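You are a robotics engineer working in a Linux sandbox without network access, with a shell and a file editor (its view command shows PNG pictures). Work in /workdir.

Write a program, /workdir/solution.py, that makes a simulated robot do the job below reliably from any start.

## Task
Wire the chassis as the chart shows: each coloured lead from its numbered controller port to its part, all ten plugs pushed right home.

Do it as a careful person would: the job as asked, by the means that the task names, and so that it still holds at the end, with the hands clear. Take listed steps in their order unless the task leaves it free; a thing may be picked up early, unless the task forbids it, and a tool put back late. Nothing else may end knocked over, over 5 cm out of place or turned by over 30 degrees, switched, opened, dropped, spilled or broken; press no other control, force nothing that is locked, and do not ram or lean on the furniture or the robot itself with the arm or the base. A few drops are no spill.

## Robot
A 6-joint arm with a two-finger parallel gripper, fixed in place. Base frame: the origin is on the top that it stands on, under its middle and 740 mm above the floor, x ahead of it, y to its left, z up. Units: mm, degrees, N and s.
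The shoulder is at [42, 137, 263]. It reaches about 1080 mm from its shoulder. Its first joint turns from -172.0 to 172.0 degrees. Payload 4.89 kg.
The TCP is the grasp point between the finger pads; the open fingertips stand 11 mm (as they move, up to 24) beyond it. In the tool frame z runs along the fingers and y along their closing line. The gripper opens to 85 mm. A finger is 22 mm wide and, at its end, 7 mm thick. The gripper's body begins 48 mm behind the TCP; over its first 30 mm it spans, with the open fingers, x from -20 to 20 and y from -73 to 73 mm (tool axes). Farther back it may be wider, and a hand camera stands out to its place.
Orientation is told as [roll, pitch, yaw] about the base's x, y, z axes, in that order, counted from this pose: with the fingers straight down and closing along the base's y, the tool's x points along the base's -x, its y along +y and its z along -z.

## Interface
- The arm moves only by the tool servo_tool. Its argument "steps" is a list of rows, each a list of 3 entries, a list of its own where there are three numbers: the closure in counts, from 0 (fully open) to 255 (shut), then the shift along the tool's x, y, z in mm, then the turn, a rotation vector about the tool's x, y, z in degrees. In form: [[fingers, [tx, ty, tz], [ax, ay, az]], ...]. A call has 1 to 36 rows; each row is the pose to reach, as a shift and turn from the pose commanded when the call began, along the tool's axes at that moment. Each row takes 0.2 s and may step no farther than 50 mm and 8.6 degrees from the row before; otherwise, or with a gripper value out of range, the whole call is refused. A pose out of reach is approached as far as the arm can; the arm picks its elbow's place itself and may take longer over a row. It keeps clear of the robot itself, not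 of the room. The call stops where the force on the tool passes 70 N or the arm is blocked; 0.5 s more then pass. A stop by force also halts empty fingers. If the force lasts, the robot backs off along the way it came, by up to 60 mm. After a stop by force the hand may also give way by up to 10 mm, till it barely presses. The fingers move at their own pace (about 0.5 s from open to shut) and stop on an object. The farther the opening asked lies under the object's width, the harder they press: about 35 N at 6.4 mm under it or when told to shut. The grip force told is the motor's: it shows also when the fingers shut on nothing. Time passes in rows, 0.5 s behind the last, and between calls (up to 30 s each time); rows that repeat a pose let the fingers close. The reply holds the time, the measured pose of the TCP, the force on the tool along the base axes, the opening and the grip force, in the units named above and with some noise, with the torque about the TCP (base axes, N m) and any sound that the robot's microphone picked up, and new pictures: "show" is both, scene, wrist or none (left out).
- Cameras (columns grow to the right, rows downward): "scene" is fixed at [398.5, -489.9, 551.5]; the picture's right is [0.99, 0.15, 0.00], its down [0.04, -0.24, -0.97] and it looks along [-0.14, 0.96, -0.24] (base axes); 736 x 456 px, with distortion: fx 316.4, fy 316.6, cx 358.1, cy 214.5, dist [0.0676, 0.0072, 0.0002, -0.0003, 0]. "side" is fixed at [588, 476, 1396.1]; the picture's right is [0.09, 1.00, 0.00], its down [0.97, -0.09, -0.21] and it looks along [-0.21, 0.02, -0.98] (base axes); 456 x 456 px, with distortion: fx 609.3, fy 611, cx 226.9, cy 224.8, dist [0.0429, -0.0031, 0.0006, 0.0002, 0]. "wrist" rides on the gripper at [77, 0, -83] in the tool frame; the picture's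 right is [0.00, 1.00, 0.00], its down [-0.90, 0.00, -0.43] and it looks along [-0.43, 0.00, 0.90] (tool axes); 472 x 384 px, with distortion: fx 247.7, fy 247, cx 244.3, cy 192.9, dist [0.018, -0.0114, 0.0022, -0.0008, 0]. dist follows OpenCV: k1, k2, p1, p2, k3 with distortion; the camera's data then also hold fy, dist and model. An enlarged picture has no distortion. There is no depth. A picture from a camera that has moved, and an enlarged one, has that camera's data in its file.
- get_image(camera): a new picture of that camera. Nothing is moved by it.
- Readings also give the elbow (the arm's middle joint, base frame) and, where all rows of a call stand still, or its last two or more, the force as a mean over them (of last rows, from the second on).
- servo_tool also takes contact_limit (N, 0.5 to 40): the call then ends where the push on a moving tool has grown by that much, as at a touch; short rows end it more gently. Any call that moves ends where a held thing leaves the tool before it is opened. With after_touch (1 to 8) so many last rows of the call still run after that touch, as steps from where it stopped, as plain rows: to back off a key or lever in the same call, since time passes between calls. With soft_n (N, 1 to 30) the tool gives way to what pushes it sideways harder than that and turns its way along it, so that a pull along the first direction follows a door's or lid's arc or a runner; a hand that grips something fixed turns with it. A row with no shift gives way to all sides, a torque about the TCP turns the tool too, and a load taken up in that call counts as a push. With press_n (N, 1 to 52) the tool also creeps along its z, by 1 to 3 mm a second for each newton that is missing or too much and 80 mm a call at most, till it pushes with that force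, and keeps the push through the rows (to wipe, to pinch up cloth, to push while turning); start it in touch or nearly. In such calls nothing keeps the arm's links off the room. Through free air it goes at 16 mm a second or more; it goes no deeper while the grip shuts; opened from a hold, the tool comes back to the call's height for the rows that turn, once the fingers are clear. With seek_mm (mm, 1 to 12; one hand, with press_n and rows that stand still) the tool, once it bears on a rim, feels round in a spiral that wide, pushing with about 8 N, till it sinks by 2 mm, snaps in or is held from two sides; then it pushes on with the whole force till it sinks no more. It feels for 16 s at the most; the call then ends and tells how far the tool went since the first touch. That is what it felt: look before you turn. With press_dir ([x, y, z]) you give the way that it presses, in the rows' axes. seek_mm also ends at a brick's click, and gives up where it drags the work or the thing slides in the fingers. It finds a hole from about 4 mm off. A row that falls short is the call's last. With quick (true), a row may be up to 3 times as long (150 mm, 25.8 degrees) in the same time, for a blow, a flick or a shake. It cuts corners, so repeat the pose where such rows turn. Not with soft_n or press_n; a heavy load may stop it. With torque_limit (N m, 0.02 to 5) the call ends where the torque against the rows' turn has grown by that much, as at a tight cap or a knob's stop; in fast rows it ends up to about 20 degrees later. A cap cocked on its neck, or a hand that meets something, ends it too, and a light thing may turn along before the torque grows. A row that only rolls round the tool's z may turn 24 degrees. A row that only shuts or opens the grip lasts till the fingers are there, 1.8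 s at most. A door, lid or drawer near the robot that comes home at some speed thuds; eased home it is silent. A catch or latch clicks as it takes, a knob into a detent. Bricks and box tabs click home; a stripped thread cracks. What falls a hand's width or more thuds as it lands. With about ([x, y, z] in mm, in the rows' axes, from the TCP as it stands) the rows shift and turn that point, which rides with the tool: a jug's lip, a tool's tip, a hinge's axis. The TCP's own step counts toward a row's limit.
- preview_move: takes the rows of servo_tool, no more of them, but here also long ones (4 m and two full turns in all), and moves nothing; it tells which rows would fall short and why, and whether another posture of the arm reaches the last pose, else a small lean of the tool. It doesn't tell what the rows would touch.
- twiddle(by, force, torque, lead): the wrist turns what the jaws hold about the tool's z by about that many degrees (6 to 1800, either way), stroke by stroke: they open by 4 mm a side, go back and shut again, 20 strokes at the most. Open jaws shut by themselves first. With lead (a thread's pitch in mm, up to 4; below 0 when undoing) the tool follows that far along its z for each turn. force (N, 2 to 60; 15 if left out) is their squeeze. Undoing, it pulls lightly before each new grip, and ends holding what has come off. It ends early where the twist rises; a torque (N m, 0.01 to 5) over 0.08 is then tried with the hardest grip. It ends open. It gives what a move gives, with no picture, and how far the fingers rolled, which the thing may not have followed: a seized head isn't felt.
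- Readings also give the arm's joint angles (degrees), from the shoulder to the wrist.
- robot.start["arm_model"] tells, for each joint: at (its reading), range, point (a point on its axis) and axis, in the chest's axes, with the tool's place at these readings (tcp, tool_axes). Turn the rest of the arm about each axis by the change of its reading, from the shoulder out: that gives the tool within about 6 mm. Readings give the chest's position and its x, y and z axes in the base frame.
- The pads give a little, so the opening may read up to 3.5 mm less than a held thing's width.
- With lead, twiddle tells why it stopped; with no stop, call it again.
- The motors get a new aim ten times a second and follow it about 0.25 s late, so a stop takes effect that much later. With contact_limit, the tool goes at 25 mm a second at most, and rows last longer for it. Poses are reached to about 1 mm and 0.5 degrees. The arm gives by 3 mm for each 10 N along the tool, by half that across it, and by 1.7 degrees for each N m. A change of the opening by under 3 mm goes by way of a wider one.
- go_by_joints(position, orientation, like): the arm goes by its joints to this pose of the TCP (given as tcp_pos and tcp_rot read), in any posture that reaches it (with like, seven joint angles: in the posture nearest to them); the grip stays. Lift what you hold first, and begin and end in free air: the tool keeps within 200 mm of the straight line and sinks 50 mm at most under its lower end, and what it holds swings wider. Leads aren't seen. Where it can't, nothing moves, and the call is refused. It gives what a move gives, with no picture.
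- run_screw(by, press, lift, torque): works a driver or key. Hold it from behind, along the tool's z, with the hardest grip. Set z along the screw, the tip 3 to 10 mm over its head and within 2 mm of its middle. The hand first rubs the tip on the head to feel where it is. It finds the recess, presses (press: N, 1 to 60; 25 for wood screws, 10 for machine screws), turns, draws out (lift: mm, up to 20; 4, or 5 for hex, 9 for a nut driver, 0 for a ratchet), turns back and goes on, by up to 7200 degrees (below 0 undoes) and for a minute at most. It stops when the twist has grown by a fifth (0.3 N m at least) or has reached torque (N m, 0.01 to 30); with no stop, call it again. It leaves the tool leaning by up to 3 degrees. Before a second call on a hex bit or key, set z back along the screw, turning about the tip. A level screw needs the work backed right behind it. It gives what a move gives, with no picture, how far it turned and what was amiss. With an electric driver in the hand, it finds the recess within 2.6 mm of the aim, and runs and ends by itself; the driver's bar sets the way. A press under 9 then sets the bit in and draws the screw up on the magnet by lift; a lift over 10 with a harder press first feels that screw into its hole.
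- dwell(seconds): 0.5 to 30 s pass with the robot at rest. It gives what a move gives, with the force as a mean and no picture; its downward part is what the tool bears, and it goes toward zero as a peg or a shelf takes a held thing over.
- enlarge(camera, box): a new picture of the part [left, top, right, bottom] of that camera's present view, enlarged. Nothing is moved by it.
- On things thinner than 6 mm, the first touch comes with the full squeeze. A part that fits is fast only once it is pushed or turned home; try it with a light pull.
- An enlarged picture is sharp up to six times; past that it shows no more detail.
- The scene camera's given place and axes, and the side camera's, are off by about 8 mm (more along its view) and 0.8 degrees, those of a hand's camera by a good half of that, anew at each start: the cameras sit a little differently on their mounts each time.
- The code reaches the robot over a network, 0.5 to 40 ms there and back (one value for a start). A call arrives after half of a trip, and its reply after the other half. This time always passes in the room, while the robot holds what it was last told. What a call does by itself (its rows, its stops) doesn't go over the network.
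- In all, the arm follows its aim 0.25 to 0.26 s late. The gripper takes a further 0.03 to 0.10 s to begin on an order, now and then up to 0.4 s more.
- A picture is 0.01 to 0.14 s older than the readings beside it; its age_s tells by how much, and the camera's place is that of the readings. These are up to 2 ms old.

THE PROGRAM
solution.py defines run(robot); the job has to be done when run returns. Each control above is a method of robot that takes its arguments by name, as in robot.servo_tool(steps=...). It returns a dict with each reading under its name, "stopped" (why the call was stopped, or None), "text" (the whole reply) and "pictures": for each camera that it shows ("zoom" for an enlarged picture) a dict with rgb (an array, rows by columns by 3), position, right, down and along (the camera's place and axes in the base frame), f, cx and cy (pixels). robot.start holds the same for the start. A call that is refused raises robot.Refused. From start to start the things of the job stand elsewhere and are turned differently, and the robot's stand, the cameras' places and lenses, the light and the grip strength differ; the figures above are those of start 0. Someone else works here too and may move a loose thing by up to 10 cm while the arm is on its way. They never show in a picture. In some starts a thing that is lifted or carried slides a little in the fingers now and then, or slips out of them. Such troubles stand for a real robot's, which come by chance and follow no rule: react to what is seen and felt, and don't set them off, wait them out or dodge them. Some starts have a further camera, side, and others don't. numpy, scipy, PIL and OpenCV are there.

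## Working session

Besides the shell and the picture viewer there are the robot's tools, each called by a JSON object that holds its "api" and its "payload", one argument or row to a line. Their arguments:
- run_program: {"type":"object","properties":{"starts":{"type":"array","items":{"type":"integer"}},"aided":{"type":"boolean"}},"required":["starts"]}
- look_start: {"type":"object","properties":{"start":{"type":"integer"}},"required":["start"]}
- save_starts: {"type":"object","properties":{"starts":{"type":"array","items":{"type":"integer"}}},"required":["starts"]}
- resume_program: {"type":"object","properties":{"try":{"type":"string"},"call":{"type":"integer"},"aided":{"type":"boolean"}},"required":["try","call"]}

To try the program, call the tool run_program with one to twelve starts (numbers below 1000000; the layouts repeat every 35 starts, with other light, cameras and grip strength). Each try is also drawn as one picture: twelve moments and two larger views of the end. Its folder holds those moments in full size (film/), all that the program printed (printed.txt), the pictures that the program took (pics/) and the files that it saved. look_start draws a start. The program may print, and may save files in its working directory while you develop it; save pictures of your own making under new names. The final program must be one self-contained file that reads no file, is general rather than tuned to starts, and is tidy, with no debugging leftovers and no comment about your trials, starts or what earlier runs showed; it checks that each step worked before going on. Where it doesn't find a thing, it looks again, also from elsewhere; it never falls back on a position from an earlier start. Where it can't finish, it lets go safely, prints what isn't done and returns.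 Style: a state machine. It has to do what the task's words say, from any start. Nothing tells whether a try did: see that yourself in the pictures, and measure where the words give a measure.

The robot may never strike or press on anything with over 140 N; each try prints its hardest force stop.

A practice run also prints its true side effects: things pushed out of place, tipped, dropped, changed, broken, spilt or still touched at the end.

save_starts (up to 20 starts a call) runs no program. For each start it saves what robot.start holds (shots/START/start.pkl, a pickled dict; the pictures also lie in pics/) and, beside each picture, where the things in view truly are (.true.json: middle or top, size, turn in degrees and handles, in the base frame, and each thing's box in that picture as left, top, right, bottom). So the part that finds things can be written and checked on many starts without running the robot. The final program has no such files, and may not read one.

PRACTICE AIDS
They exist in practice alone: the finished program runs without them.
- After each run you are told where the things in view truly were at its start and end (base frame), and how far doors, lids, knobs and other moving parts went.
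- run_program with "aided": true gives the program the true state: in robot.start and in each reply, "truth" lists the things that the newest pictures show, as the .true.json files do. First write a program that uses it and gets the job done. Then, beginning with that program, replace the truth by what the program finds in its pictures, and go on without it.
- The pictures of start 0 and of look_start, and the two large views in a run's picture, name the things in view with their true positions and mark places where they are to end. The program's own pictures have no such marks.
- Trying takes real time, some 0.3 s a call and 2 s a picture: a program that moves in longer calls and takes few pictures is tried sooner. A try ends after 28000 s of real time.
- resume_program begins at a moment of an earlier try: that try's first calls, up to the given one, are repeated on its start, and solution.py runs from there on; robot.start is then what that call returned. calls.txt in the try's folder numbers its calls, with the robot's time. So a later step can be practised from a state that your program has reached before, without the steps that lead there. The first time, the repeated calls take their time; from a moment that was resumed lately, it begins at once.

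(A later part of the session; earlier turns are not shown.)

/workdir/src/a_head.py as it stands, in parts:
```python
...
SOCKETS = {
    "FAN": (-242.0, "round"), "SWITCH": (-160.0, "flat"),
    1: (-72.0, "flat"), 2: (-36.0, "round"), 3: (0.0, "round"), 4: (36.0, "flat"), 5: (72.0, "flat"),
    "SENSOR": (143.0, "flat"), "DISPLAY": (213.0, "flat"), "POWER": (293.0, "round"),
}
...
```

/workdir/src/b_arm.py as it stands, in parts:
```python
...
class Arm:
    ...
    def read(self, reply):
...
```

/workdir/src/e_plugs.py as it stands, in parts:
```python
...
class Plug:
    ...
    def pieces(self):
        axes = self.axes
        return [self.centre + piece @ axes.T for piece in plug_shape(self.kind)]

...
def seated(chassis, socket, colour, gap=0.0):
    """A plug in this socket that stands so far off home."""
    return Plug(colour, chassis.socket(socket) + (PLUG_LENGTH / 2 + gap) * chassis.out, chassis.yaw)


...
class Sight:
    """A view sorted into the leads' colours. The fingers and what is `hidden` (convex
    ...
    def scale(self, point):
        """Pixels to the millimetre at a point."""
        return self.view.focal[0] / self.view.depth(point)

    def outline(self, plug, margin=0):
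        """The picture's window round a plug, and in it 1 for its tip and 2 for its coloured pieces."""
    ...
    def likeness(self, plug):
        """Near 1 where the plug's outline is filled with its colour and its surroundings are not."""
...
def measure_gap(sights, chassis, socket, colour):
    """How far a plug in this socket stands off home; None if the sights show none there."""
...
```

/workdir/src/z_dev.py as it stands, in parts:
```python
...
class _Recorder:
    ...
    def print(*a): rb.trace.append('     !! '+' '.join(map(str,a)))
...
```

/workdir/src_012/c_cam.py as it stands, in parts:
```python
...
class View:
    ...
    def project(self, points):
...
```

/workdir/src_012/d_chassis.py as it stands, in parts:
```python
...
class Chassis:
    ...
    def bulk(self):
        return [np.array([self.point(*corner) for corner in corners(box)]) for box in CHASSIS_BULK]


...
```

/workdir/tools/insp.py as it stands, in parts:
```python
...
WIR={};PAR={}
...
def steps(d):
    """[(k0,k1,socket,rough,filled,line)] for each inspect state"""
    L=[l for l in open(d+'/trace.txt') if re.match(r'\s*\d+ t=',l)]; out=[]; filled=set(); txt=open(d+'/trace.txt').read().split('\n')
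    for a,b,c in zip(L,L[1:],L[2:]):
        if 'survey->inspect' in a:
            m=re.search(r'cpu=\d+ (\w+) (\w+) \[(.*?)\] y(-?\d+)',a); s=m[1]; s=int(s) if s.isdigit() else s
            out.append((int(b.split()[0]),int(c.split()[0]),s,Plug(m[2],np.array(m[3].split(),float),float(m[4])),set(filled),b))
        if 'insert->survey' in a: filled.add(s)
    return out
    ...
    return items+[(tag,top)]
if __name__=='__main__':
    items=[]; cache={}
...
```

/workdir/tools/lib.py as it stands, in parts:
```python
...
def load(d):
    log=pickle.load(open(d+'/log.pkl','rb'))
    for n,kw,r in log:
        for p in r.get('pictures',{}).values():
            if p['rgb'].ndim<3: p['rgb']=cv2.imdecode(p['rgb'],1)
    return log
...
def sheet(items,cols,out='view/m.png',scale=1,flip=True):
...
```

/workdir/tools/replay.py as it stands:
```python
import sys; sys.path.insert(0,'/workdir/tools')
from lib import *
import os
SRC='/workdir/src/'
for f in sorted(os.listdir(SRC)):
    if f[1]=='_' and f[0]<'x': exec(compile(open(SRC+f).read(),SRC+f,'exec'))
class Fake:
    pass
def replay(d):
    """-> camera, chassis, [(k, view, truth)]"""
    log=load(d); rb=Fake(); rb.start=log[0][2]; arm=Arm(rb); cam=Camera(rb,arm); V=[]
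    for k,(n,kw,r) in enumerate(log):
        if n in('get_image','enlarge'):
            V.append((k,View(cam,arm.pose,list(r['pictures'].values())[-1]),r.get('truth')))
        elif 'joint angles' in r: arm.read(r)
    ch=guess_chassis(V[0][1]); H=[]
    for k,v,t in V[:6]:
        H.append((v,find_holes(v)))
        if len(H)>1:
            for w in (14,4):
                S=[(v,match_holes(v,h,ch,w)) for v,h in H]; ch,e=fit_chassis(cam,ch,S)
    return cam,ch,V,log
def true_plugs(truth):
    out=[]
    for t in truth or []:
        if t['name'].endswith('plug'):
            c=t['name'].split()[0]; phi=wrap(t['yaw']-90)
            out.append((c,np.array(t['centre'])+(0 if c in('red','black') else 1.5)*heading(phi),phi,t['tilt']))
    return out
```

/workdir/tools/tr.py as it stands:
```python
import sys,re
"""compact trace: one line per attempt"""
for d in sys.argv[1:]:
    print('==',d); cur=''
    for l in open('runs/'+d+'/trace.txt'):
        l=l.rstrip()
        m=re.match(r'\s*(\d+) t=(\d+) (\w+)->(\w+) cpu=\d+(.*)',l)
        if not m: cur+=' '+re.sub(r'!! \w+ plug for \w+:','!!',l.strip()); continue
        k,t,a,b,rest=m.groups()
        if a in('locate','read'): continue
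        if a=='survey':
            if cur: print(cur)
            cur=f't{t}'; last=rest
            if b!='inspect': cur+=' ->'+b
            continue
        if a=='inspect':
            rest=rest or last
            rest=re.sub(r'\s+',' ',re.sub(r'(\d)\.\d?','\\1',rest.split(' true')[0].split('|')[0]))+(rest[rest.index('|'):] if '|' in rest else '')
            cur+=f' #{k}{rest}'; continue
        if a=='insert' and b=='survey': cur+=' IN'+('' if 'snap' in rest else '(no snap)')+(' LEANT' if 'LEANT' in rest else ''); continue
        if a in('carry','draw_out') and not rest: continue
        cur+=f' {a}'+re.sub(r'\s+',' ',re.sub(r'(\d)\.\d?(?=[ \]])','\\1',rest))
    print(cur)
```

View /workdir/runs/015_start13/film.png

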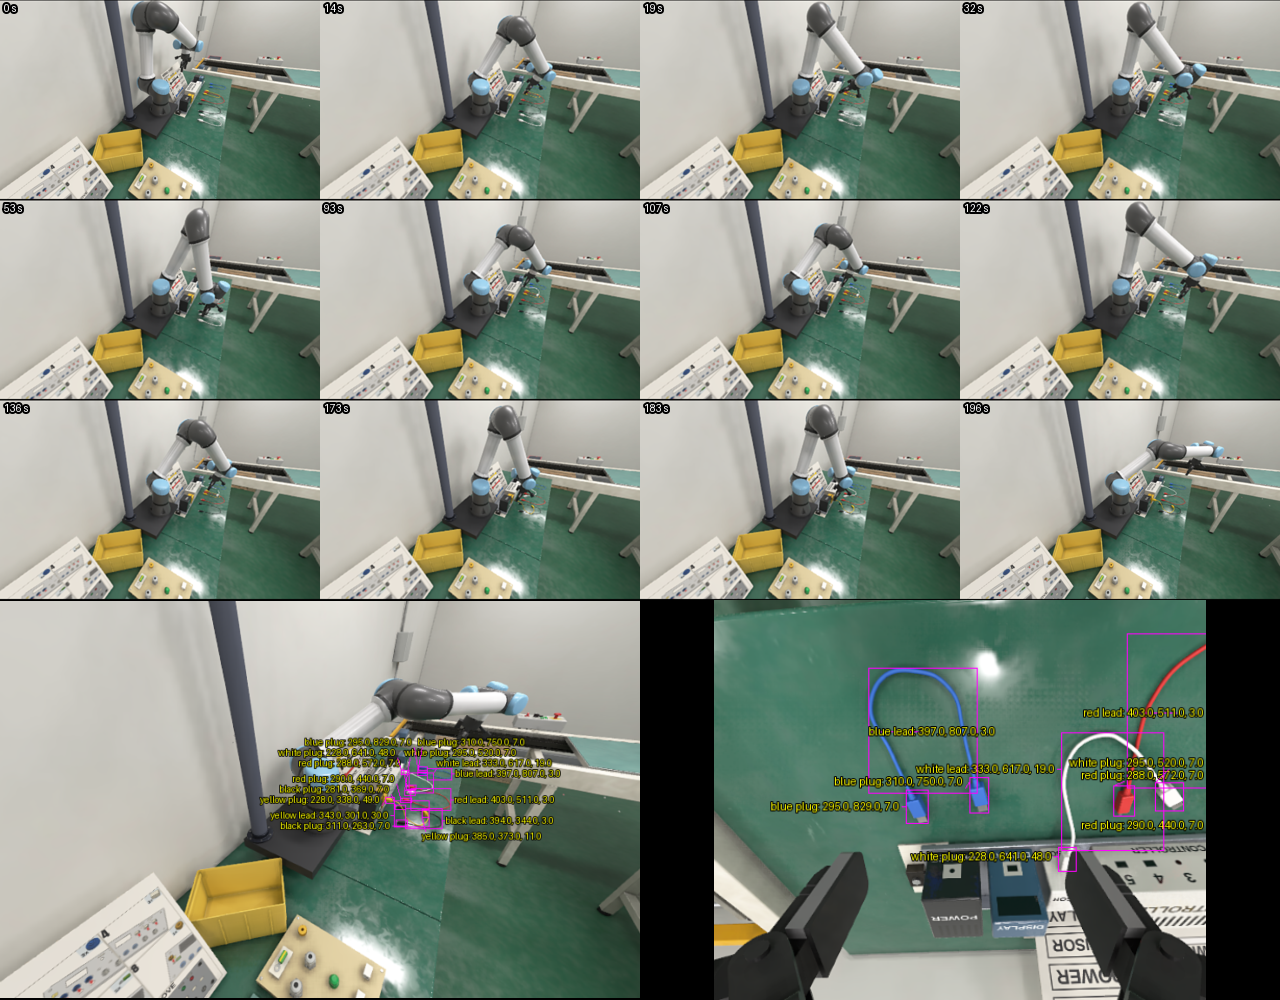

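```bash
cd /workdir && python tools/tr.py 015_start1 015_start13 015_start17 015_start28; python tools/tr.py 013_start0 013_start13 013_start30; ls runs/015_start13/film
```

```text
== 015_start1
t30 #23 SENSOR white [351 245 7] y9 p-2 r1| flip=1 roll=0 (15, 1.8, 0, 0) open=24 free=1 esc=0 take w=17.5 IN
t116 #52 SWITCH yellow [339 665 6] y20 p0 r-0| flip=0 roll=0 (15, 1.8, 0, 0) open=24 free=1 esc=12 take w=17.3 !! it slipped out of the fingers carry [64 4: the held thing left the tool [351 656 72]]
t151 #73 SWITCH yellow [338 652 7 ] y22 p0 r0| flip=0 roll=0 (8, 1.8, 0, 0) open=24 free=1 esc=0 take w=16.9 IN Traceback (most recent call last): File "solution.py", line 1528, in run try: _run(rb) ~~~~^^^^ File "solution.py", line 1469, in run state = state() File "solution.py", line 1496, in g nxt=f(self,*a,**k) File "solution.py", line 1295, in survey self.socket = next_socket(self.wiring, self.partners, loose, frozenset(self.filled), self.chassis, self.tries) ~~~~~~~~~~~^^^^^^^^^^^^^^^^^^^^^^^^^^^^^^^^^^^^^^^^^^^^^^^^^^^^^^^^^^^^^^^^^^^^^^^^^^^^^^^^^^^^^ File "solution.py", line 1544, in next_socket raise SystemError('done') SystemError: done 
== 015_start13
t30 #23 SENSOR white [332 221 6] y4 p-0 r-1| flip=0 roll=0 (15, 1.8, 0, 0) open=24 free=1 esc=0 take w=17.5 IN
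t122 #53 SWITCH yellow [286 565 6] y-3 p0 r0| flip=0 roll=0 (15, 1.8, 0, 0) open=24 free=1 esc=0 take w=16.7 IN Traceback (most recent call last): File "solution.py", line 1528, in run try: _run(rb) ~~~~^^^^ File "solution.py", line 1469, in run state = state() File "solution.py", line 1496, in g nxt=f(self,*a,**k) File "solution.py", line 1295, in survey self.socket = next_socket(self.wiring, self.partners, loose, frozenset(self.filled), self.chassis, self.tries) ~~~~~~~~~~~^^^^^^^^^^^^^^^^^^^^^^^^^^^^^^^^^^^^^^^^^^^^^^^^^^^^^^^^^^^^^^^^^^^^^^^^^^^^^^^^^^^^^ File "solution.py", line 1544, in next_socket raise SystemError('done') SystemError: done 
== 015_start17
t30 #23 SENSOR white [342 298 6] y15 p-0 r-0| flip=0 roll=0 (15, 1.8, 0, 0) open=24 free=1 esc=0 take w=17 [34 4: F [349 300 29]] !! it slipped out of the fingers carry [37 3: the held thing left the tool [349 300 64]]
t65 #46 SENSOR white [339 299 6] y13 p-0 r-0| flip=0 roll=0 (25, 1.8, 0, 0) open=21 free=1 esc=0 take w=17.0 IN
t147 #75 SWITCH yellow [291 657 6] y31 p-0 r-1| flip=0 roll=0 (15, 1.8, 0, 0) open=24 free=0 esc=38 take w=17.2
t180 #95 SWITCH yellow [316 629 6] y38 p-0 r1| flip=0 roll=0 (8, 4.8, 0, -14) open=24 free=1 esc=24 take w=16.9 IN Traceback (most recent call last): File "solution.py", line 1528, in run try: _run(rb) ~~~~^^^^ File "solution.py", line 1469, in run state = state() File "solution.py", line 1496, in g nxt=f(self,*a,**k) File "solution.py", line 1295, in survey self.socket = next_socket(self.wiring, self.partners, loose, frozenset(self.filled), self.chassis, self.tries) ~~~~~~~~~~~^^^^^^^^^^^^^^^^^^^^^^^^^^^^^^^^^^^^^^^^^^^^^^^^^^^^^^^^^^^^^^^^^^^^^^^^^^^^^^^^^^^^^ File "solution.py", line 1544, in next_socket raise SystemError('done') SystemError: done 
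== 015_start28
t31 #25 SENSOR white [333 237 8] y-13 p0 r93| flip=0 roll=0 (15, 4.8, 0, 0) open=22 free=1 esc=0 take w=17.2 IN
t110 #55 SWITCH yellow [329 646 6] y-35 p1 r-0| flip=0 roll=0 (15, 1.8, 0, 0) open=24 free=1 esc=12 take w=17.2 IN Traceback (most recent call last): File "solution.py", line 1528, in run try: _run(rb) ~~~~^^^^ File "solution.py", line 1469, in run state = state() File "solution.py", line 1496, in g nxt=f(self,*a,**k) File "solution.py", line 1295, in survey self.socket = next_socket(self.wiring, self.partners, loose, frozenset(self.filled), self.chassis, self.tries) ~~~~~~~~~~~^^^^^^^^^^^^^^^^^^^^^^^^^^^^^^^^^^^^^^^^^^^^^^^^^^^^^^^^^^^^^^^^^^^^^^^^^^^^^^^^^^^^^ File "solution.py", line 1544, in next_socket raise SystemError('done') SystemError: done 
== 013_start0
t30 #23 FAN black [329 374 6] y-29 p0 r-0| flip=0 roll=0 (15, 1.8, 0, 0) open=21 free=1 esc=0 take w=14.1 IN
t81 #52 SWITCH yellow [330 658 6] y-5 p1 r-0| flip=0 roll=0 (15, 1.8, 0, 0) open=24 free=1 esc=0 take w=16.9 IN
t145 #80 3 red [278 459 6] y2 p0 r1| flip=0 roll=0 (15, 1.8, 0, 0) open=21 free=1 esc=0 take w=13.7 IN
t194 #109 1 yellow [366 512 6] y-90 p-0 r-0| flip=0 roll=0 (15, 1.8, 0, 0) open=24 free=1 esc=0 take w=16.8 IN
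t245 #136 2 black [334 481 7] y-70 p-1 r-9| flip=0 roll=0 (8, 1.8, -24, 0) open=23 free=1 esc=38 take w=13.9 IN
t306 #168 5 blue [300 806 6] y12 p-0 r1| flip=0 roll=0 (15, 1.8, 0, 0) open=24 free=1 esc=0 take w=16.9 IN
t367 #197 DISPLAY blue [333 780 6] y-71 p0 r-0| flip=0 roll=0 (15, 1.8, 0, 0) open=24 free=1 esc=0 take w=17.3 IN
t421 #224 POWER red [272 616 6] y-8 p0 r-0| flip=0 roll=0 (15, 1.8, 0, 0) open=21 free=1 esc=0 take w=14.0 IN
t483 #253 SENSOR white [335 213 6] y12 p-0 r1| flip=1 roll=0 (15, 1.8, 0, 0) open=24 free=1 esc=0 take w=16.8 IN
t558 #282 4 white [388 471 6] y95 p-0 r0| flip=1 roll=0 (15, 1.8, 0, 0) open=24 free=1 esc=0 take w=17.1 IN
t605 ->check gap FAN=None gap SWITCH=0.25 gap 1=0.0 gap 2=None gap 3=0.25 gap 4=0.25 gap 5=0.25 gap SENSOR=0.25 gap DISPLAY=0.25 gap POWER=None check
t651 !! not there at a close look #348 FAN black [520 16 6] y55 p0 r0
t678 !! not there at a close look #370 FAN black [517 17 6] y58 p0 r0
t705 !! not there at a close look #392 FAN black [518 18 6] y56 p0 r0
t733 ->check gap FAN=None gap SWITCH=0.25 gap 1=0.0 gap 2=None gap 3=None gap 4=0.0 gap 5=0.0 gap SENSOR=0.0 gap DISPLAY=0.5 gap POWER=0.25 check
t782 ->check gap FAN=None gap SWITCH=0.0 gap 1=0.0 gap 2=None gap 3=None gap 4=0.25 gap 5=0.25 gap SENSOR=0.25 gap DISPLAY=0.5 gap POWER=0.75 check
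t832 ->check gap FAN=None gap SWITCH=0.0 gap 1=0.0 gap 2=None gap 3=None gap 4=0.0 gap 5=0.0 gap SENSOR=0.0 gap DISPLAY=0.5 gap POWER=0.25 check
t882 ->check gap FAN=None gap SWITCH=0.25 gap 1=-0.25 gap 2=None gap 3=0.25 gap 4=0.0 gap 5=0.25 gap SENSOR=0.0 gap DISPLAY=0.5 gap POWER=None check
t932 ->check gap FAN=None gap SWITCH=0.25 gap 1=0.0 gap 2=None gap 3=None gap 4=0.25 gap 5=0.0 gap SENSOR=0.0 gap DISPLAY=0.5 gap POWER=0.0 check !! Not done: the plugs of FAN, 2, 3 finish
== 013_start13
t29 #23 FAN black [310 263 6] y15 p0 r2| flip=1 roll=0 (15, 1.8, 0, 0) open=21 free=1 esc=0 take w=14.0 IN
t83 #51 2 black [279 367 6] y2 p0 r91| flip=0 roll=0 (15, 1.8, 0, 0) open=21 free=1 esc=0 take w=13.9 IN
t134 #79 SWITCH yellow [285 565 6] y-3 p-0 r1| flip=0 roll=0 (15, 1.8, 0, 0) open=24 free=1 esc=0 take w=17.3 IN
t192 #108 1 yellow [324 557 6] y-75 p-0 r-0| flip=0 roll=0 (8, 1.8, -12, 0) open=24 free=1 esc=38 take w=16.7 IN
t249 #138 SENSOR white [332 221 6] y5 p-1 r0| flip=0 roll=0 (8, 1.8, 0, 0) open=24 free=1 esc=0 take w=16.9 IN
t320 #168 4 white [424 447 6] y121 p1 r-0| flip=1 roll=0 (15, 1.8, -12, 0) open=24 free=1 esc=0 take w=17.4 IN
t381 #200 5 blue [311 751 6] y10 p1 r0| flip=0 roll=0 (15, 1.8, 0, 0) open=24 free=1 esc=0 take w=16.7 IN
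t437 #227 DISPLAY blue [317 777 6] y-65 p0 r-1| flip=0 roll=0 (15, 1.8, 0, 0) open=24 free=1 esc=0 take w=17.2 IN
t486 #254 POWER red [265 469 6] y-41 p-1 r0| flip=0 roll=0 (35, 4.8, 24, 0) open=21 free=0 esc=54 !! the fingers met something take w=27 [264 8: F [300 438 41]]
t516 #273 POWER red [264 470 7 ] y-35 p-1 r90| flip=0 roll=0 (35, 1.8, 0, 0) open=21 free=0 esc=38 take w=14.0 draw_out [288 8: F [321 470 97]]
t551 #298 POWER red [314 487 6] y-69 p-0 r89| flip=0 roll=0 (8, 1.8, -12, 0) open=21 free=1 esc=12 take w=14.0 IN
t615 #328 3 red [277 469 9] y-25 p-11 r-0| flip=0 roll=0 (15, 4.8, -22, 22) open=21 free=0 esc=72 take w=14.0 !! it caught on something draw_out [345 8: F [327 481 33]]
t657 #355 3 red [305 472 8] y-22 p-6 r91| flip=0 roll=0 (35, 1.8, 36, 0) open=21 free=1 esc=72 !! the fingers shut to 3.1 mm take w=20.1
t692 #378 3 red [350 465 21] y-218 p81 r-14| flip=0 roll=0 ('by cable',) open=14 free=0 esc=75 take w=2.9 !! it caught on something draw_out [389 9: F [378 485 70]]
t727 #399 3 red [355 419 15] y142 p-38 r77| flip=1 roll=0 (8, 1.8, 0, 0) open=23 free=1 esc=24 take w=14.7 IN
t773 ->check gap FAN=None gap SWITCH=0.0 gap 1=0.75 gap 2=None gap 3=0.5 gap 4=0.5 gap 5=0.25 gap SENSOR=0.5 gap DISPLAY=0.5 gap POWER=0.5 check
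t818 !! not there at a close look #466 FAN black [528 32 6] y56 p0 r0
t846 !! not there at a close look #488 FAN black [526 29 6] y56 p0 r0
t876 !! not there at a close look #510 FAN black [526 31 6] y56 p0 r0
t904 ->check gap FAN=None gap SWITCH=0.0 gap 1=0.75 gap 2=None gap 3=None gap 4=0.75 gap 5=0.5 gap SENSOR=0.25 gap DISPLAY=0.25 gap POWER=0.5 check
t954 ->check gap FAN=None gap SWITCH=0.0 gap 1=0.5 gap 2=None gap 3=None gap 4=0.75 gap 5=0.25 gap SENSOR=0.25 gap DISPLAY=0.5 gap POWER=0.5 check
t1007 ->check gap FAN=None gap SWITCH=0.25 gap 1=1.0 gap 2=None gap 3=0.25 gap 4=0.75 gap 5=0.25 gap SENSOR=0.25 gap DISPLAY=0.5 gap POWER=0.25 check
t1055 ->check gap FAN=None gap SWITCH=0.0 gap 1=0.75 gap 2=None gap 3=0.25 gap 4=0.5 gap 5=0.25 gap SENSOR=0.25 gap DISPLAY=0.25 gap POWER=0.5 check
t1106 ->check gap FAN=None gap SWITCH=0.25 gap 1=0.75 gap 2=None gap 3=0.25 gap 4=0.5 gap 5=0.5 gap SENSOR=0.25 gap DISPLAY=0.25 gap POWER=0.5 check !! Not done: the plugs of FAN, 2 finish
== 013_start30
t29 #23 FAN black [292 290 7 ] y5 p-1 r3| flip=0 roll=0 (15, 1.8, 0, 0) open=22 free=1 esc=0 take w=14.3 IN
t75 #52 2 black [279 397 6] y-11 p0 r-1| flip=0 roll=0 (15, 1.8, 0, 0) open=21 free=1 esc=0 take w=14.0 IN
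t125 #81 SWITCH yellow [298 637 6] y1 p0 r-1| flip=0 roll=0 (15, 1.8, 0, 0) open=24 free=1 esc=0 take w=17.6 IN
t185 #110 1 yellow [365 510 7] y-83 p-3 r2| flip=0 roll=0 (15, 1.8, 0, 0) open=24 free=1 esc=0 take w=17.0 IN
t237 #139 POWER red [329 488 6] y-27 p0 r-1| flip=0 roll=0 (15, 1.8, 0, 0) open=21 free=1 esc=0 take w=14.2 IN
t298 #168 3 red [302 457 6] y62 p-0 r1| flip=1 roll=0 (15, 1.8, 0, 0) open=21 free=1 esc=38 take w=14.1 IN
t359 #199 SENSOR white [296 189 6] y-16 p-0 r-0| flip=0 roll=0 (15, 1.8, 0, 0) open=24 free=1 esc=0 take w=17.2 IN
t432 #229 4 white [378 467 9] y89 p0 r-44| flip=1 roll=0 (15, 1.8, 0, 0) open=27 free=1 esc=0 take w=17.3 IN
t490 #259 5 blue [272 829 6] y14 p-0 r2| flip=0 roll=0 (15, 1.8, 0, 0) open=24 free=1 esc=0 take w=17.2 IN
t551 #288 DISPLAY blue [333 781 6] y-71 p-0 r-1| flip=0 roll=0 (8, 1.8, -12, 0) open=24 free=1 esc=24 take w=17.4 IN
t599 ->check gap FAN=0.5 gap SWITCH=0.5 gap 1=0.5 gap 2=None gap 3=-0.25 gap 4=None gap 5=-0.5 gap SENSOR=-0.5 gap DISPLAY=-0.75 gap POWER=None check
t652 !! not there at a close look #358 2 black [518 51 6] y40 p0 r0
t683 !! not there at a close look #380 2 black [519 18 6] y55 p0 r0
t716 !! not there at a close look #402 4 white [487 543 6] y-92 p0 r0
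t744 !! not there at a close look #424 4 white [400 630 6] y136 p0 r0
t771 !! not there at a close look #446 2 black [510 638 6] y-85 p0 r0
t802 !! not there at a close look #468 4 white [399 421 6] y87 p0 r0
t829 !! not there at a close look #490 2 black [510 862 6] y-80 p0 r0
t856 !! not there at a close look #510 4 white [484 317 6] y-68 p0 r0
t883 !! not there at a close look #532 2 black [510 866 6] y-85 p0 r0
t911 !! not there at a close look #552 4 white [489 174 6] y80 p0 r0
t940 !! not there at a close look #574 2 black [524 204 6] y72 p0 r0
t970 !! not there at a close look #596 4 white [402 627 6] y137 p0 r0
t996 !! not there at a close look #618 2 black [509 479 6] y92 p0 r0
t1025 !! not there at a close look #640 2 black [517 52 6] y41 p0 r0
t1057 !! not there at a close look #662 2 black [509 416 6] y-85 p0 r0
t1084 !! not there at a close look #684 2 black [520 13 6] y57 p0 r0
t1116 !! not there at a close look #706 2 black [510 640 6] y-83 p0 r0
t1148 !! not there at a close look #728 2 black [525 207 6] y71 p0 r0
t1178 !! not there at a close look #750 2 black [511 414 6] y-76 p0 r0
t1210 ->check gap FAN=0.5 gap SWITCH=0.25 gap 1=0.0 gap 2=0.0 gap 3=None gap 4=-0.25 gap 5=-0.5 gap SENSOR=-0.75 gap DISPLAY=None gap POWER=None check
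t1259 ->check gap FAN=0.5 gap SWITCH=0.25 gap 1=0.25 gap 2=0.0 gap 3=-0.25 gap 4=-0.25 gap 5=-0.5 gap SENSOR=-0.75 gap DISPLAY=None gap POWER=None check
t1306 ->check gap FAN=0.5 gap SWITCH=0.0 gap 1=0.25 gap 2=0.0 gap 3=None gap 4=-0.5 gap 5=-0.5 gap SENSOR=-0.75 gap DISPLAY=-0.75 gap POWER=None check
t1354 ->check gap FAN=0.5 gap SWITCH=0.25 gap 1=0.25 gap 2=None gap 3=0.25 gap 4=None gap 5=-0.5 gap SENSOR=None gap DISPLAY=-1.0 gap POWER=None check
t1406 ->check gap FAN=0.5 gap SWITCH=0.25 gap 1=0.25 gap 2=0.0 gap 3=None gap 4=-0.25 gap 5=-0.5 gap SENSOR=-0.75 gap DISPLAY=-0.75 gap POWER=None check !! Not done: the plugs of 3, POWER finish
00_0s.png
01_14s.png
02_19s.png
03_32s.png
04_53s.png
05_93s.png
06_107s.png
07_122s.png
08_136s.png
09_173s.png
10_183s.png
11_196s.png
```

```bash
cd /workdir && cat > tools/chk.py <<'EOF'
exec(open('/workdir/tools/insp.py').read().split("if __name__")[0])
def check_views(d):
    cam,ch,V,log=replay(d)
    L=[l for l in open(d+'/trace.txt') if re.match(r'\s*\d+ t=',l)]
    out=[]
    for a,b in zip(L,L[1:]+['99999 ']):
        if ' check->' in a:
            k0,k1=int(a.split()[0]),int(b.split()[0]); vs=[]
            for k,v,t in V:
                if k0<=k<k1:
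                    name=min(SOCKETS,key=lambda n:np.linalg.norm(v.project(seated(ch,n,WIR[n]).centre)-[236,192]))
                    vs.append((k,name,v))
            out.append(vs)
    return ch,out
if __name__=='__main__':
    ch,C=check_views('runs/'+sys.argv[1]); items=[]
    for k,name,v in C[int(sys.argv[2])]:
        S=Sight(v,85,ch.bulk()); p=seated(ch,name,WIR[name]); im=v.rgb.copy()
        im[~S.known]=im[~S.known]//2+40
        for pc in p.pieces(): cv2.polylines(im,[cv2.convexHull(np.round(v.project(pc)*16).astype(np.int32))],True,(0,255,255),1,8,4)
        w,m=S.outline(p); area=((m==2)&S.known[w]).sum()/S.scale(p.centre)**2
        print(k,name,round(area),S.likeness(p),measure_gap([S],ch,name,WIR[name]))
        items.append((f'{k} {name}',im))
    sheet(items,5,scale=.7)
EOF
python tools/chk.py 013_start30 0
```

```text
316 FAN 251 0.86844325 0.5
319 SWITCH 266 0.8897156 0.5
321 1 280 0.91674757 0.5
323 2 249 None None
325 2 248 None None
327 3 260 0.8261724 -0.25
329 4 254 0.88100004 None
331 4 289 0.67266893 -0.5
333 5 262 0.84012455 -0.5
335 SENSOR 276 0.86987364 -0.5
337 DISPLAY 274 0.8562807 -0.75
339 POWER 250 0.8432781 None
341 POWER 242 None None
```

View /workdir/view/m.png

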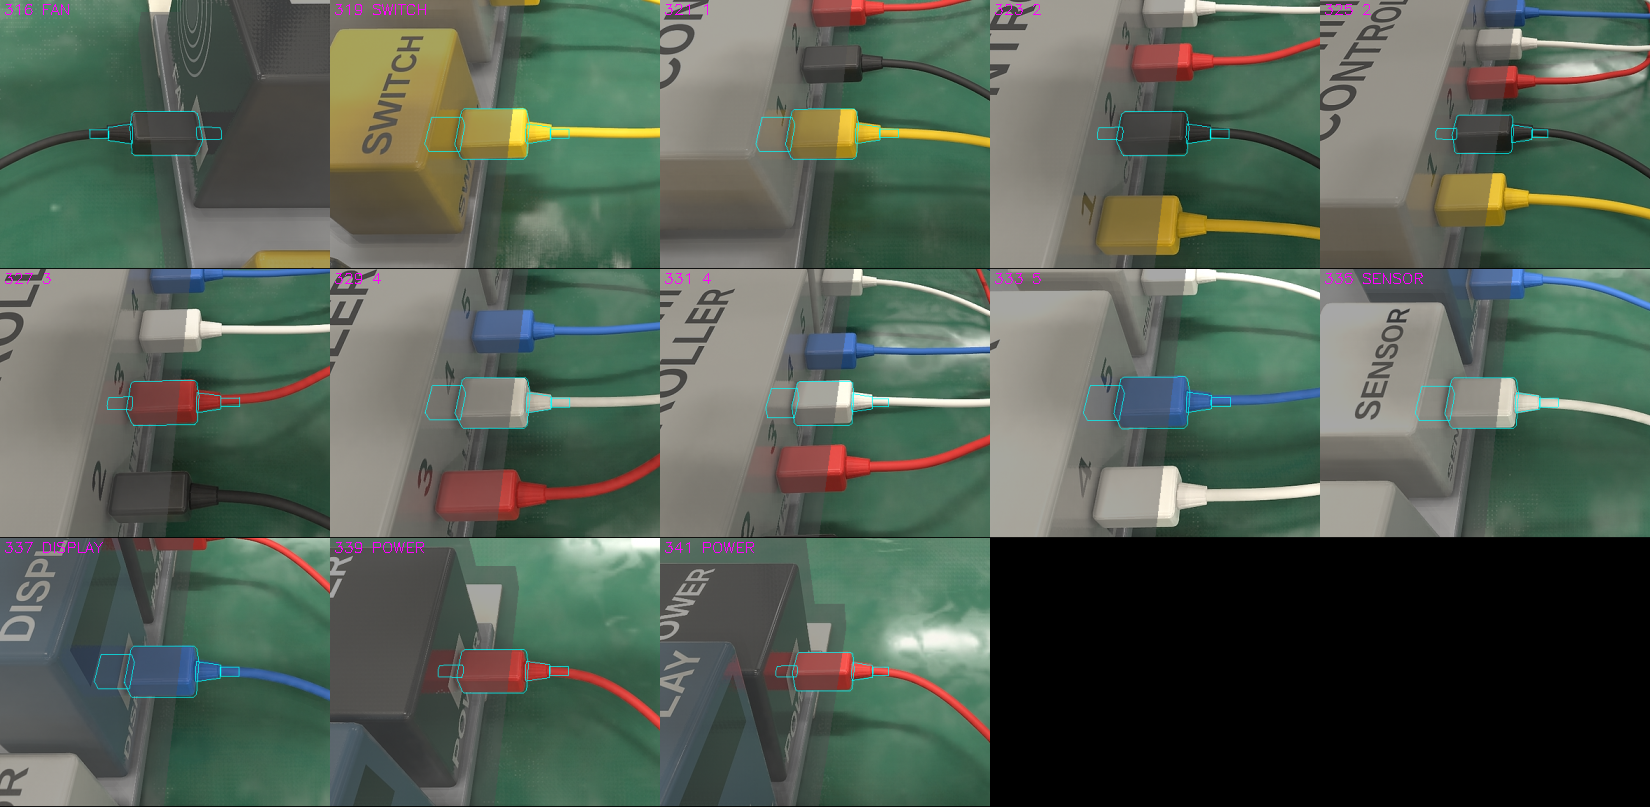

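```bash
cd /workdir && grep -h -o "[a-z_]*->[a-z_]* cpu=[0-9]* .*left the tool[^]]*]" runs/*/trace.txt | cut -c1-170; grep -l "left the tool" runs/*/trace.txt; python tools/tr.py 013_start1 013_start17 | cut -c1-260 | grep -v "check gap" | head -70
```

```text
carry->survey cpu=0 [562 5: the held thing left the tool  [281.7 524.   84.9]
uncover->survey cpu=0 [782 8: the held thing left the tool  [433.2 621.6 106.3]
carry->survey cpu=0 [35 6: the held thing left the tool  [357.6 246.   99. ]
carry->survey cpu=0 [64 4: the held thing left the tool  [351.  656.8  72.7]
carry->survey cpu=0 [37 3: the held thing left the tool  [349.  300.2  64.5]
runs/012_start1/trace.txt
runs/012_start28/trace.txt
runs/014_start1/trace.txt
runs/015_start1/trace.txt
runs/015_start17/trace.txt
== 013_start1
t30 #23 SENSOR white [351 245 7] y8 p-3 r-0| flip=0 roll=0 (8, 1.8, 0, 0) open=24 free=1 esc=0 take w=16.8 IN
t92 #51 4 white [417 424 7] y115 p-0 r-1| flip=1 roll=0 (-25, 1.8, -12, 0) open=24 free=0 esc=38 take w=17.2
t148 #85 4 white [383 406 8] y114 p0 r8| flip=1 roll=0 (-25, 1.8, -24, 0) open=25 free=0 esc=38 take w=17.3
t202 #115 4 white [347 399 8] y107 p-1 r-17| flip=1 roll=0 (-8, 1.8, -12, 0) open=27 free=0 esc=38 take w=16.9
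t260 !! not there at a close look #148 FAN black [272 405 7 ] y58 p0 r0
t295 !! not there at a close look #168 FAN black [525 29 7 ] y-125 p0 r0
t332 #190 FAN black [264 400 7 ] y34 p1 r0| flip=1 roll=0 (15, 1.8, 0, 0) open=21 free=1 esc=12 !! the fingers shut to 19.0 mm take w=24.1
t393 #221 2 black [264 400 7] y37 p3 r92| flip=1 roll=0 (15, 1.8, 0, 0) open=21 free=1 esc=0 !! the fingers shut to 19.3 mm take w=24.7
t453 #252 2 black [288 423 9] y-140 p-6 r15| flip=0 roll=0 (-25, 4.8, 12, 0) open=24 free=0 esc=38 !! the fingers shut to 15.5 mm take w=20 [264 thud [296 427 36]]
t506 #281 SWITCH yellow [339 665 6] y20 p0 r-1| flip=0 roll=0 (15, 1.8, 0, 0) open=24 free=1 esc=0 take w=17.1 IN
t566 #308 3 red [241 442 7 ] y1 p1 r-0| flip=0 roll=0 (15, 1.8, 0, 0) open=21 free=1 esc=0 take w=14.2 IN
t615 #335 POWER red [286 580 6] y-37 p0 r-1| flip=0 roll=0 (15, 1.8, 0, 0) open=21 free=1 esc=0 take w=14.2 IN
t673 #364 2 black [296 461 7] y37 p0 r4| flip=1 roll=0 (15, 1.8, -12, 0) open=22 free=1 esc=12 take w=13.9 IN
t734 #398 1 yellow [311 555 8] y-65 p-7 r1| flip=0 roll=0 (15, 1.8, -12, 0) open=24 free=1 esc=24 take w=16.8 IN
t808 #438 5 blue [383 751 6] y2 p0 r1| flip=0 roll=0 (15, 1.8, 0, 0) open=24 free=1 esc=0 take w=17.1 IN
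t881 #475 DISPLAY blue [367 782 6] y-84 p-0 r-0| flip=0 roll=0 (15, 1.8, 0, 0) open=24 free=1 esc=0 take w=17.3 IN
t956 #509 FAN black [280 395 7 ] y-7 p-0 r-1| flip=0 roll=0 (35, 1.8, 0, 0) open=21 free=1 esc=24 take w=14.0 IN
t1024 #547 4 white [271 457 49] y-119 p7 r-18| flip=0 roll=-13 (-25, 4.8, 0, 0) open=29 free=0 esc=38 take w=13.8 !! it caught on something draw_out [558 4: F [284 447 77]]
t1074 !! not there at a close look #578 4 white [392 629 7 ] y137 p0 r0
t1100 !! not there at a close look #600 4 white [495 533 7 ] y-51 p0 r0
t1127 !! not there at a close look #622 4 white [398 413 7 ] y102 p0 r0
t1153 !! not there at a close look #644 4 white [448 310 7 ] y24 p0 r0
t1180 !! not there at a close look #666 4 white [446 741 7 ] y-99 p0 r0
t1207 !! not there at a close look #688 4 white [489 170 7 ] y-87 p0 r0
t1236 !! not there at a close look #710 4 white [451 527 7 ] y-141 p0 r0
t1263 !! not there at a close look #732 4 white [495 533 7 ] y-55 p0 r0
t1290 !! not there at a close look #754 4 white [396 625 7 ] y149 p0 r0
t1361 !! not there at a close look #818 2 black [529 32 7 ] y-126 p0 r0
t1389 !! not there at a close look #840 2 black [529 31 7 ] y-130 p0 r0
t1419 !! not there at a close look #862 2 black [527 29 7 ] y-125 p0 r0
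t1448 !! not there at a close look #884 2 black [541 253 7 ] y67 p0 r0
t1475 !! not there at a close look #906 2 black [523 24 7 ] y56 p0 r0
t1504 !! not there at a close look #928 4 white [434 420 7 ] y-97 p0 r0
== 013_start17
t30 #23 SWITCH yellow [291 657 6] y31 p0 r0| flip=0 roll=0 (15, 1.8, 0, 0) open=24 free=1 esc=0 take w=17.1 IN
t92 #52 SENSOR white [341 298 6] y15 p0 r0| flip=0 roll=0 (15, 1.8, 0, 0) open=24 free=1 esc=0 take w=17 [62 4: F [349 301 29]] IN
t176 #89 4 white [367 405 8] y99 p-0 r90| flip=1 roll=0 (8, 1.8, -12, 0) open=21 free=0 esc=38 take w=17.2
t236 #123 4 white [329 400 7] y97 p-1 r-2| flip=1 roll=0 (-8, 1.8, -12, 0) open=24 free=0 esc=38 take w=17.4
t299 #157 4 white [295 394 7] y91 p-5 r0| flip=1 roll=0 (-25, 1.8, -12, 0) open=24 free=0 esc=54 take w=17.5
t340 #180 FAN black [246 425 8] y40 p-5 r4| flip=1 roll=0 (35, 1.8, 0, 0) open=22 free=1 esc=0 take w=14.2 IN
t404 #209 3 red [264 468 6] y-2 p1 r-0| flip=0 roll=0 (15, 1.8, 0, 0) open=21 free=1 esc=0 take w=14.2 IN
t455 #237 POWER red [256 582 6] y9 p1 r-0| flip=0 roll=0 (8, 1.8, 0, 0) open=21 free=1 esc=0 take w=13.9 IN
t523 #273 2 black [301 417 8] y36 p-7 r1| flip=1 roll=0 (25, 1.8, 0, 14) open=21 free=1 esc=24 take w=14.1 IN
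t587 #308 5 blue [285 786 6] y-2 p0 r0| flip=0 roll=0 (15, 1.8, 12, 0) open=24 free=1 esc=38 take w=17.0 IN
t652 #340 DISPLAY blue [331 781 6] y-70 p0 r-0| flip=0 roll=0 (15, 1.8, 0, 0) open=24 free=1 esc=0 take w=17.0 IN
t704 #367 4 white [279 427 12] y67 p-20 r14| flip=1 roll=-13 (15, 1.8, 0, -14) open=26 free=1 esc=12 take w=16.8 IN
t766 #400 1 yellow [300 540 9] y-71 p-14 r1| flip=0 roll=0 (15, 1.8, -12, 0) open=24 free=1 esc=0 take w=17.3 IN
```

```bash
cd /workdir && python - <<'EOF'
import json,glob,numpy as np,collections
R=collections.defaultdict(list)
for d in sorted(glob.glob('shots/*'),key=lambda s:int(s.split('/')[1])):
    T={}
    for f in glob.glob(d+'/**/*.true.json',recursive=True):
        j=json.load(open(f)); j=j if isinstance(j,list) else j.get('things',j)
        for t in j:
            if t['name'].endswith('plug'): T[(t['name'],tuple(np.round(t['centre'])))]=t
    for c in('white','black','red','yellow','blue'):
        p=sorted([k[1] for k in T if k[0].startswith(c)],key=lambda p:p[1])
        if len(p)==2: R[c].append(np.r_[p[0][:2],p[1][:2]])
for c,a in R.items():
    a=np.array(a); print(c,len(a),a.min(0),a.max(0))
EOF
```

```text
white 35 [258. 112. 261. 178.] [387. 246. 387. 316.]
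black 35 [244. 223. 243. 329.] [382. 400. 384. 509.]
red 35 [241. 321. 244. 475.] [342. 466. 352. 626.]
yellow 35 [269. 563. 254. 633.] [376. 667. 392. 735.]
blue 35 [251. 684. 250. 753.] [414. 830. 399. 906.]
```

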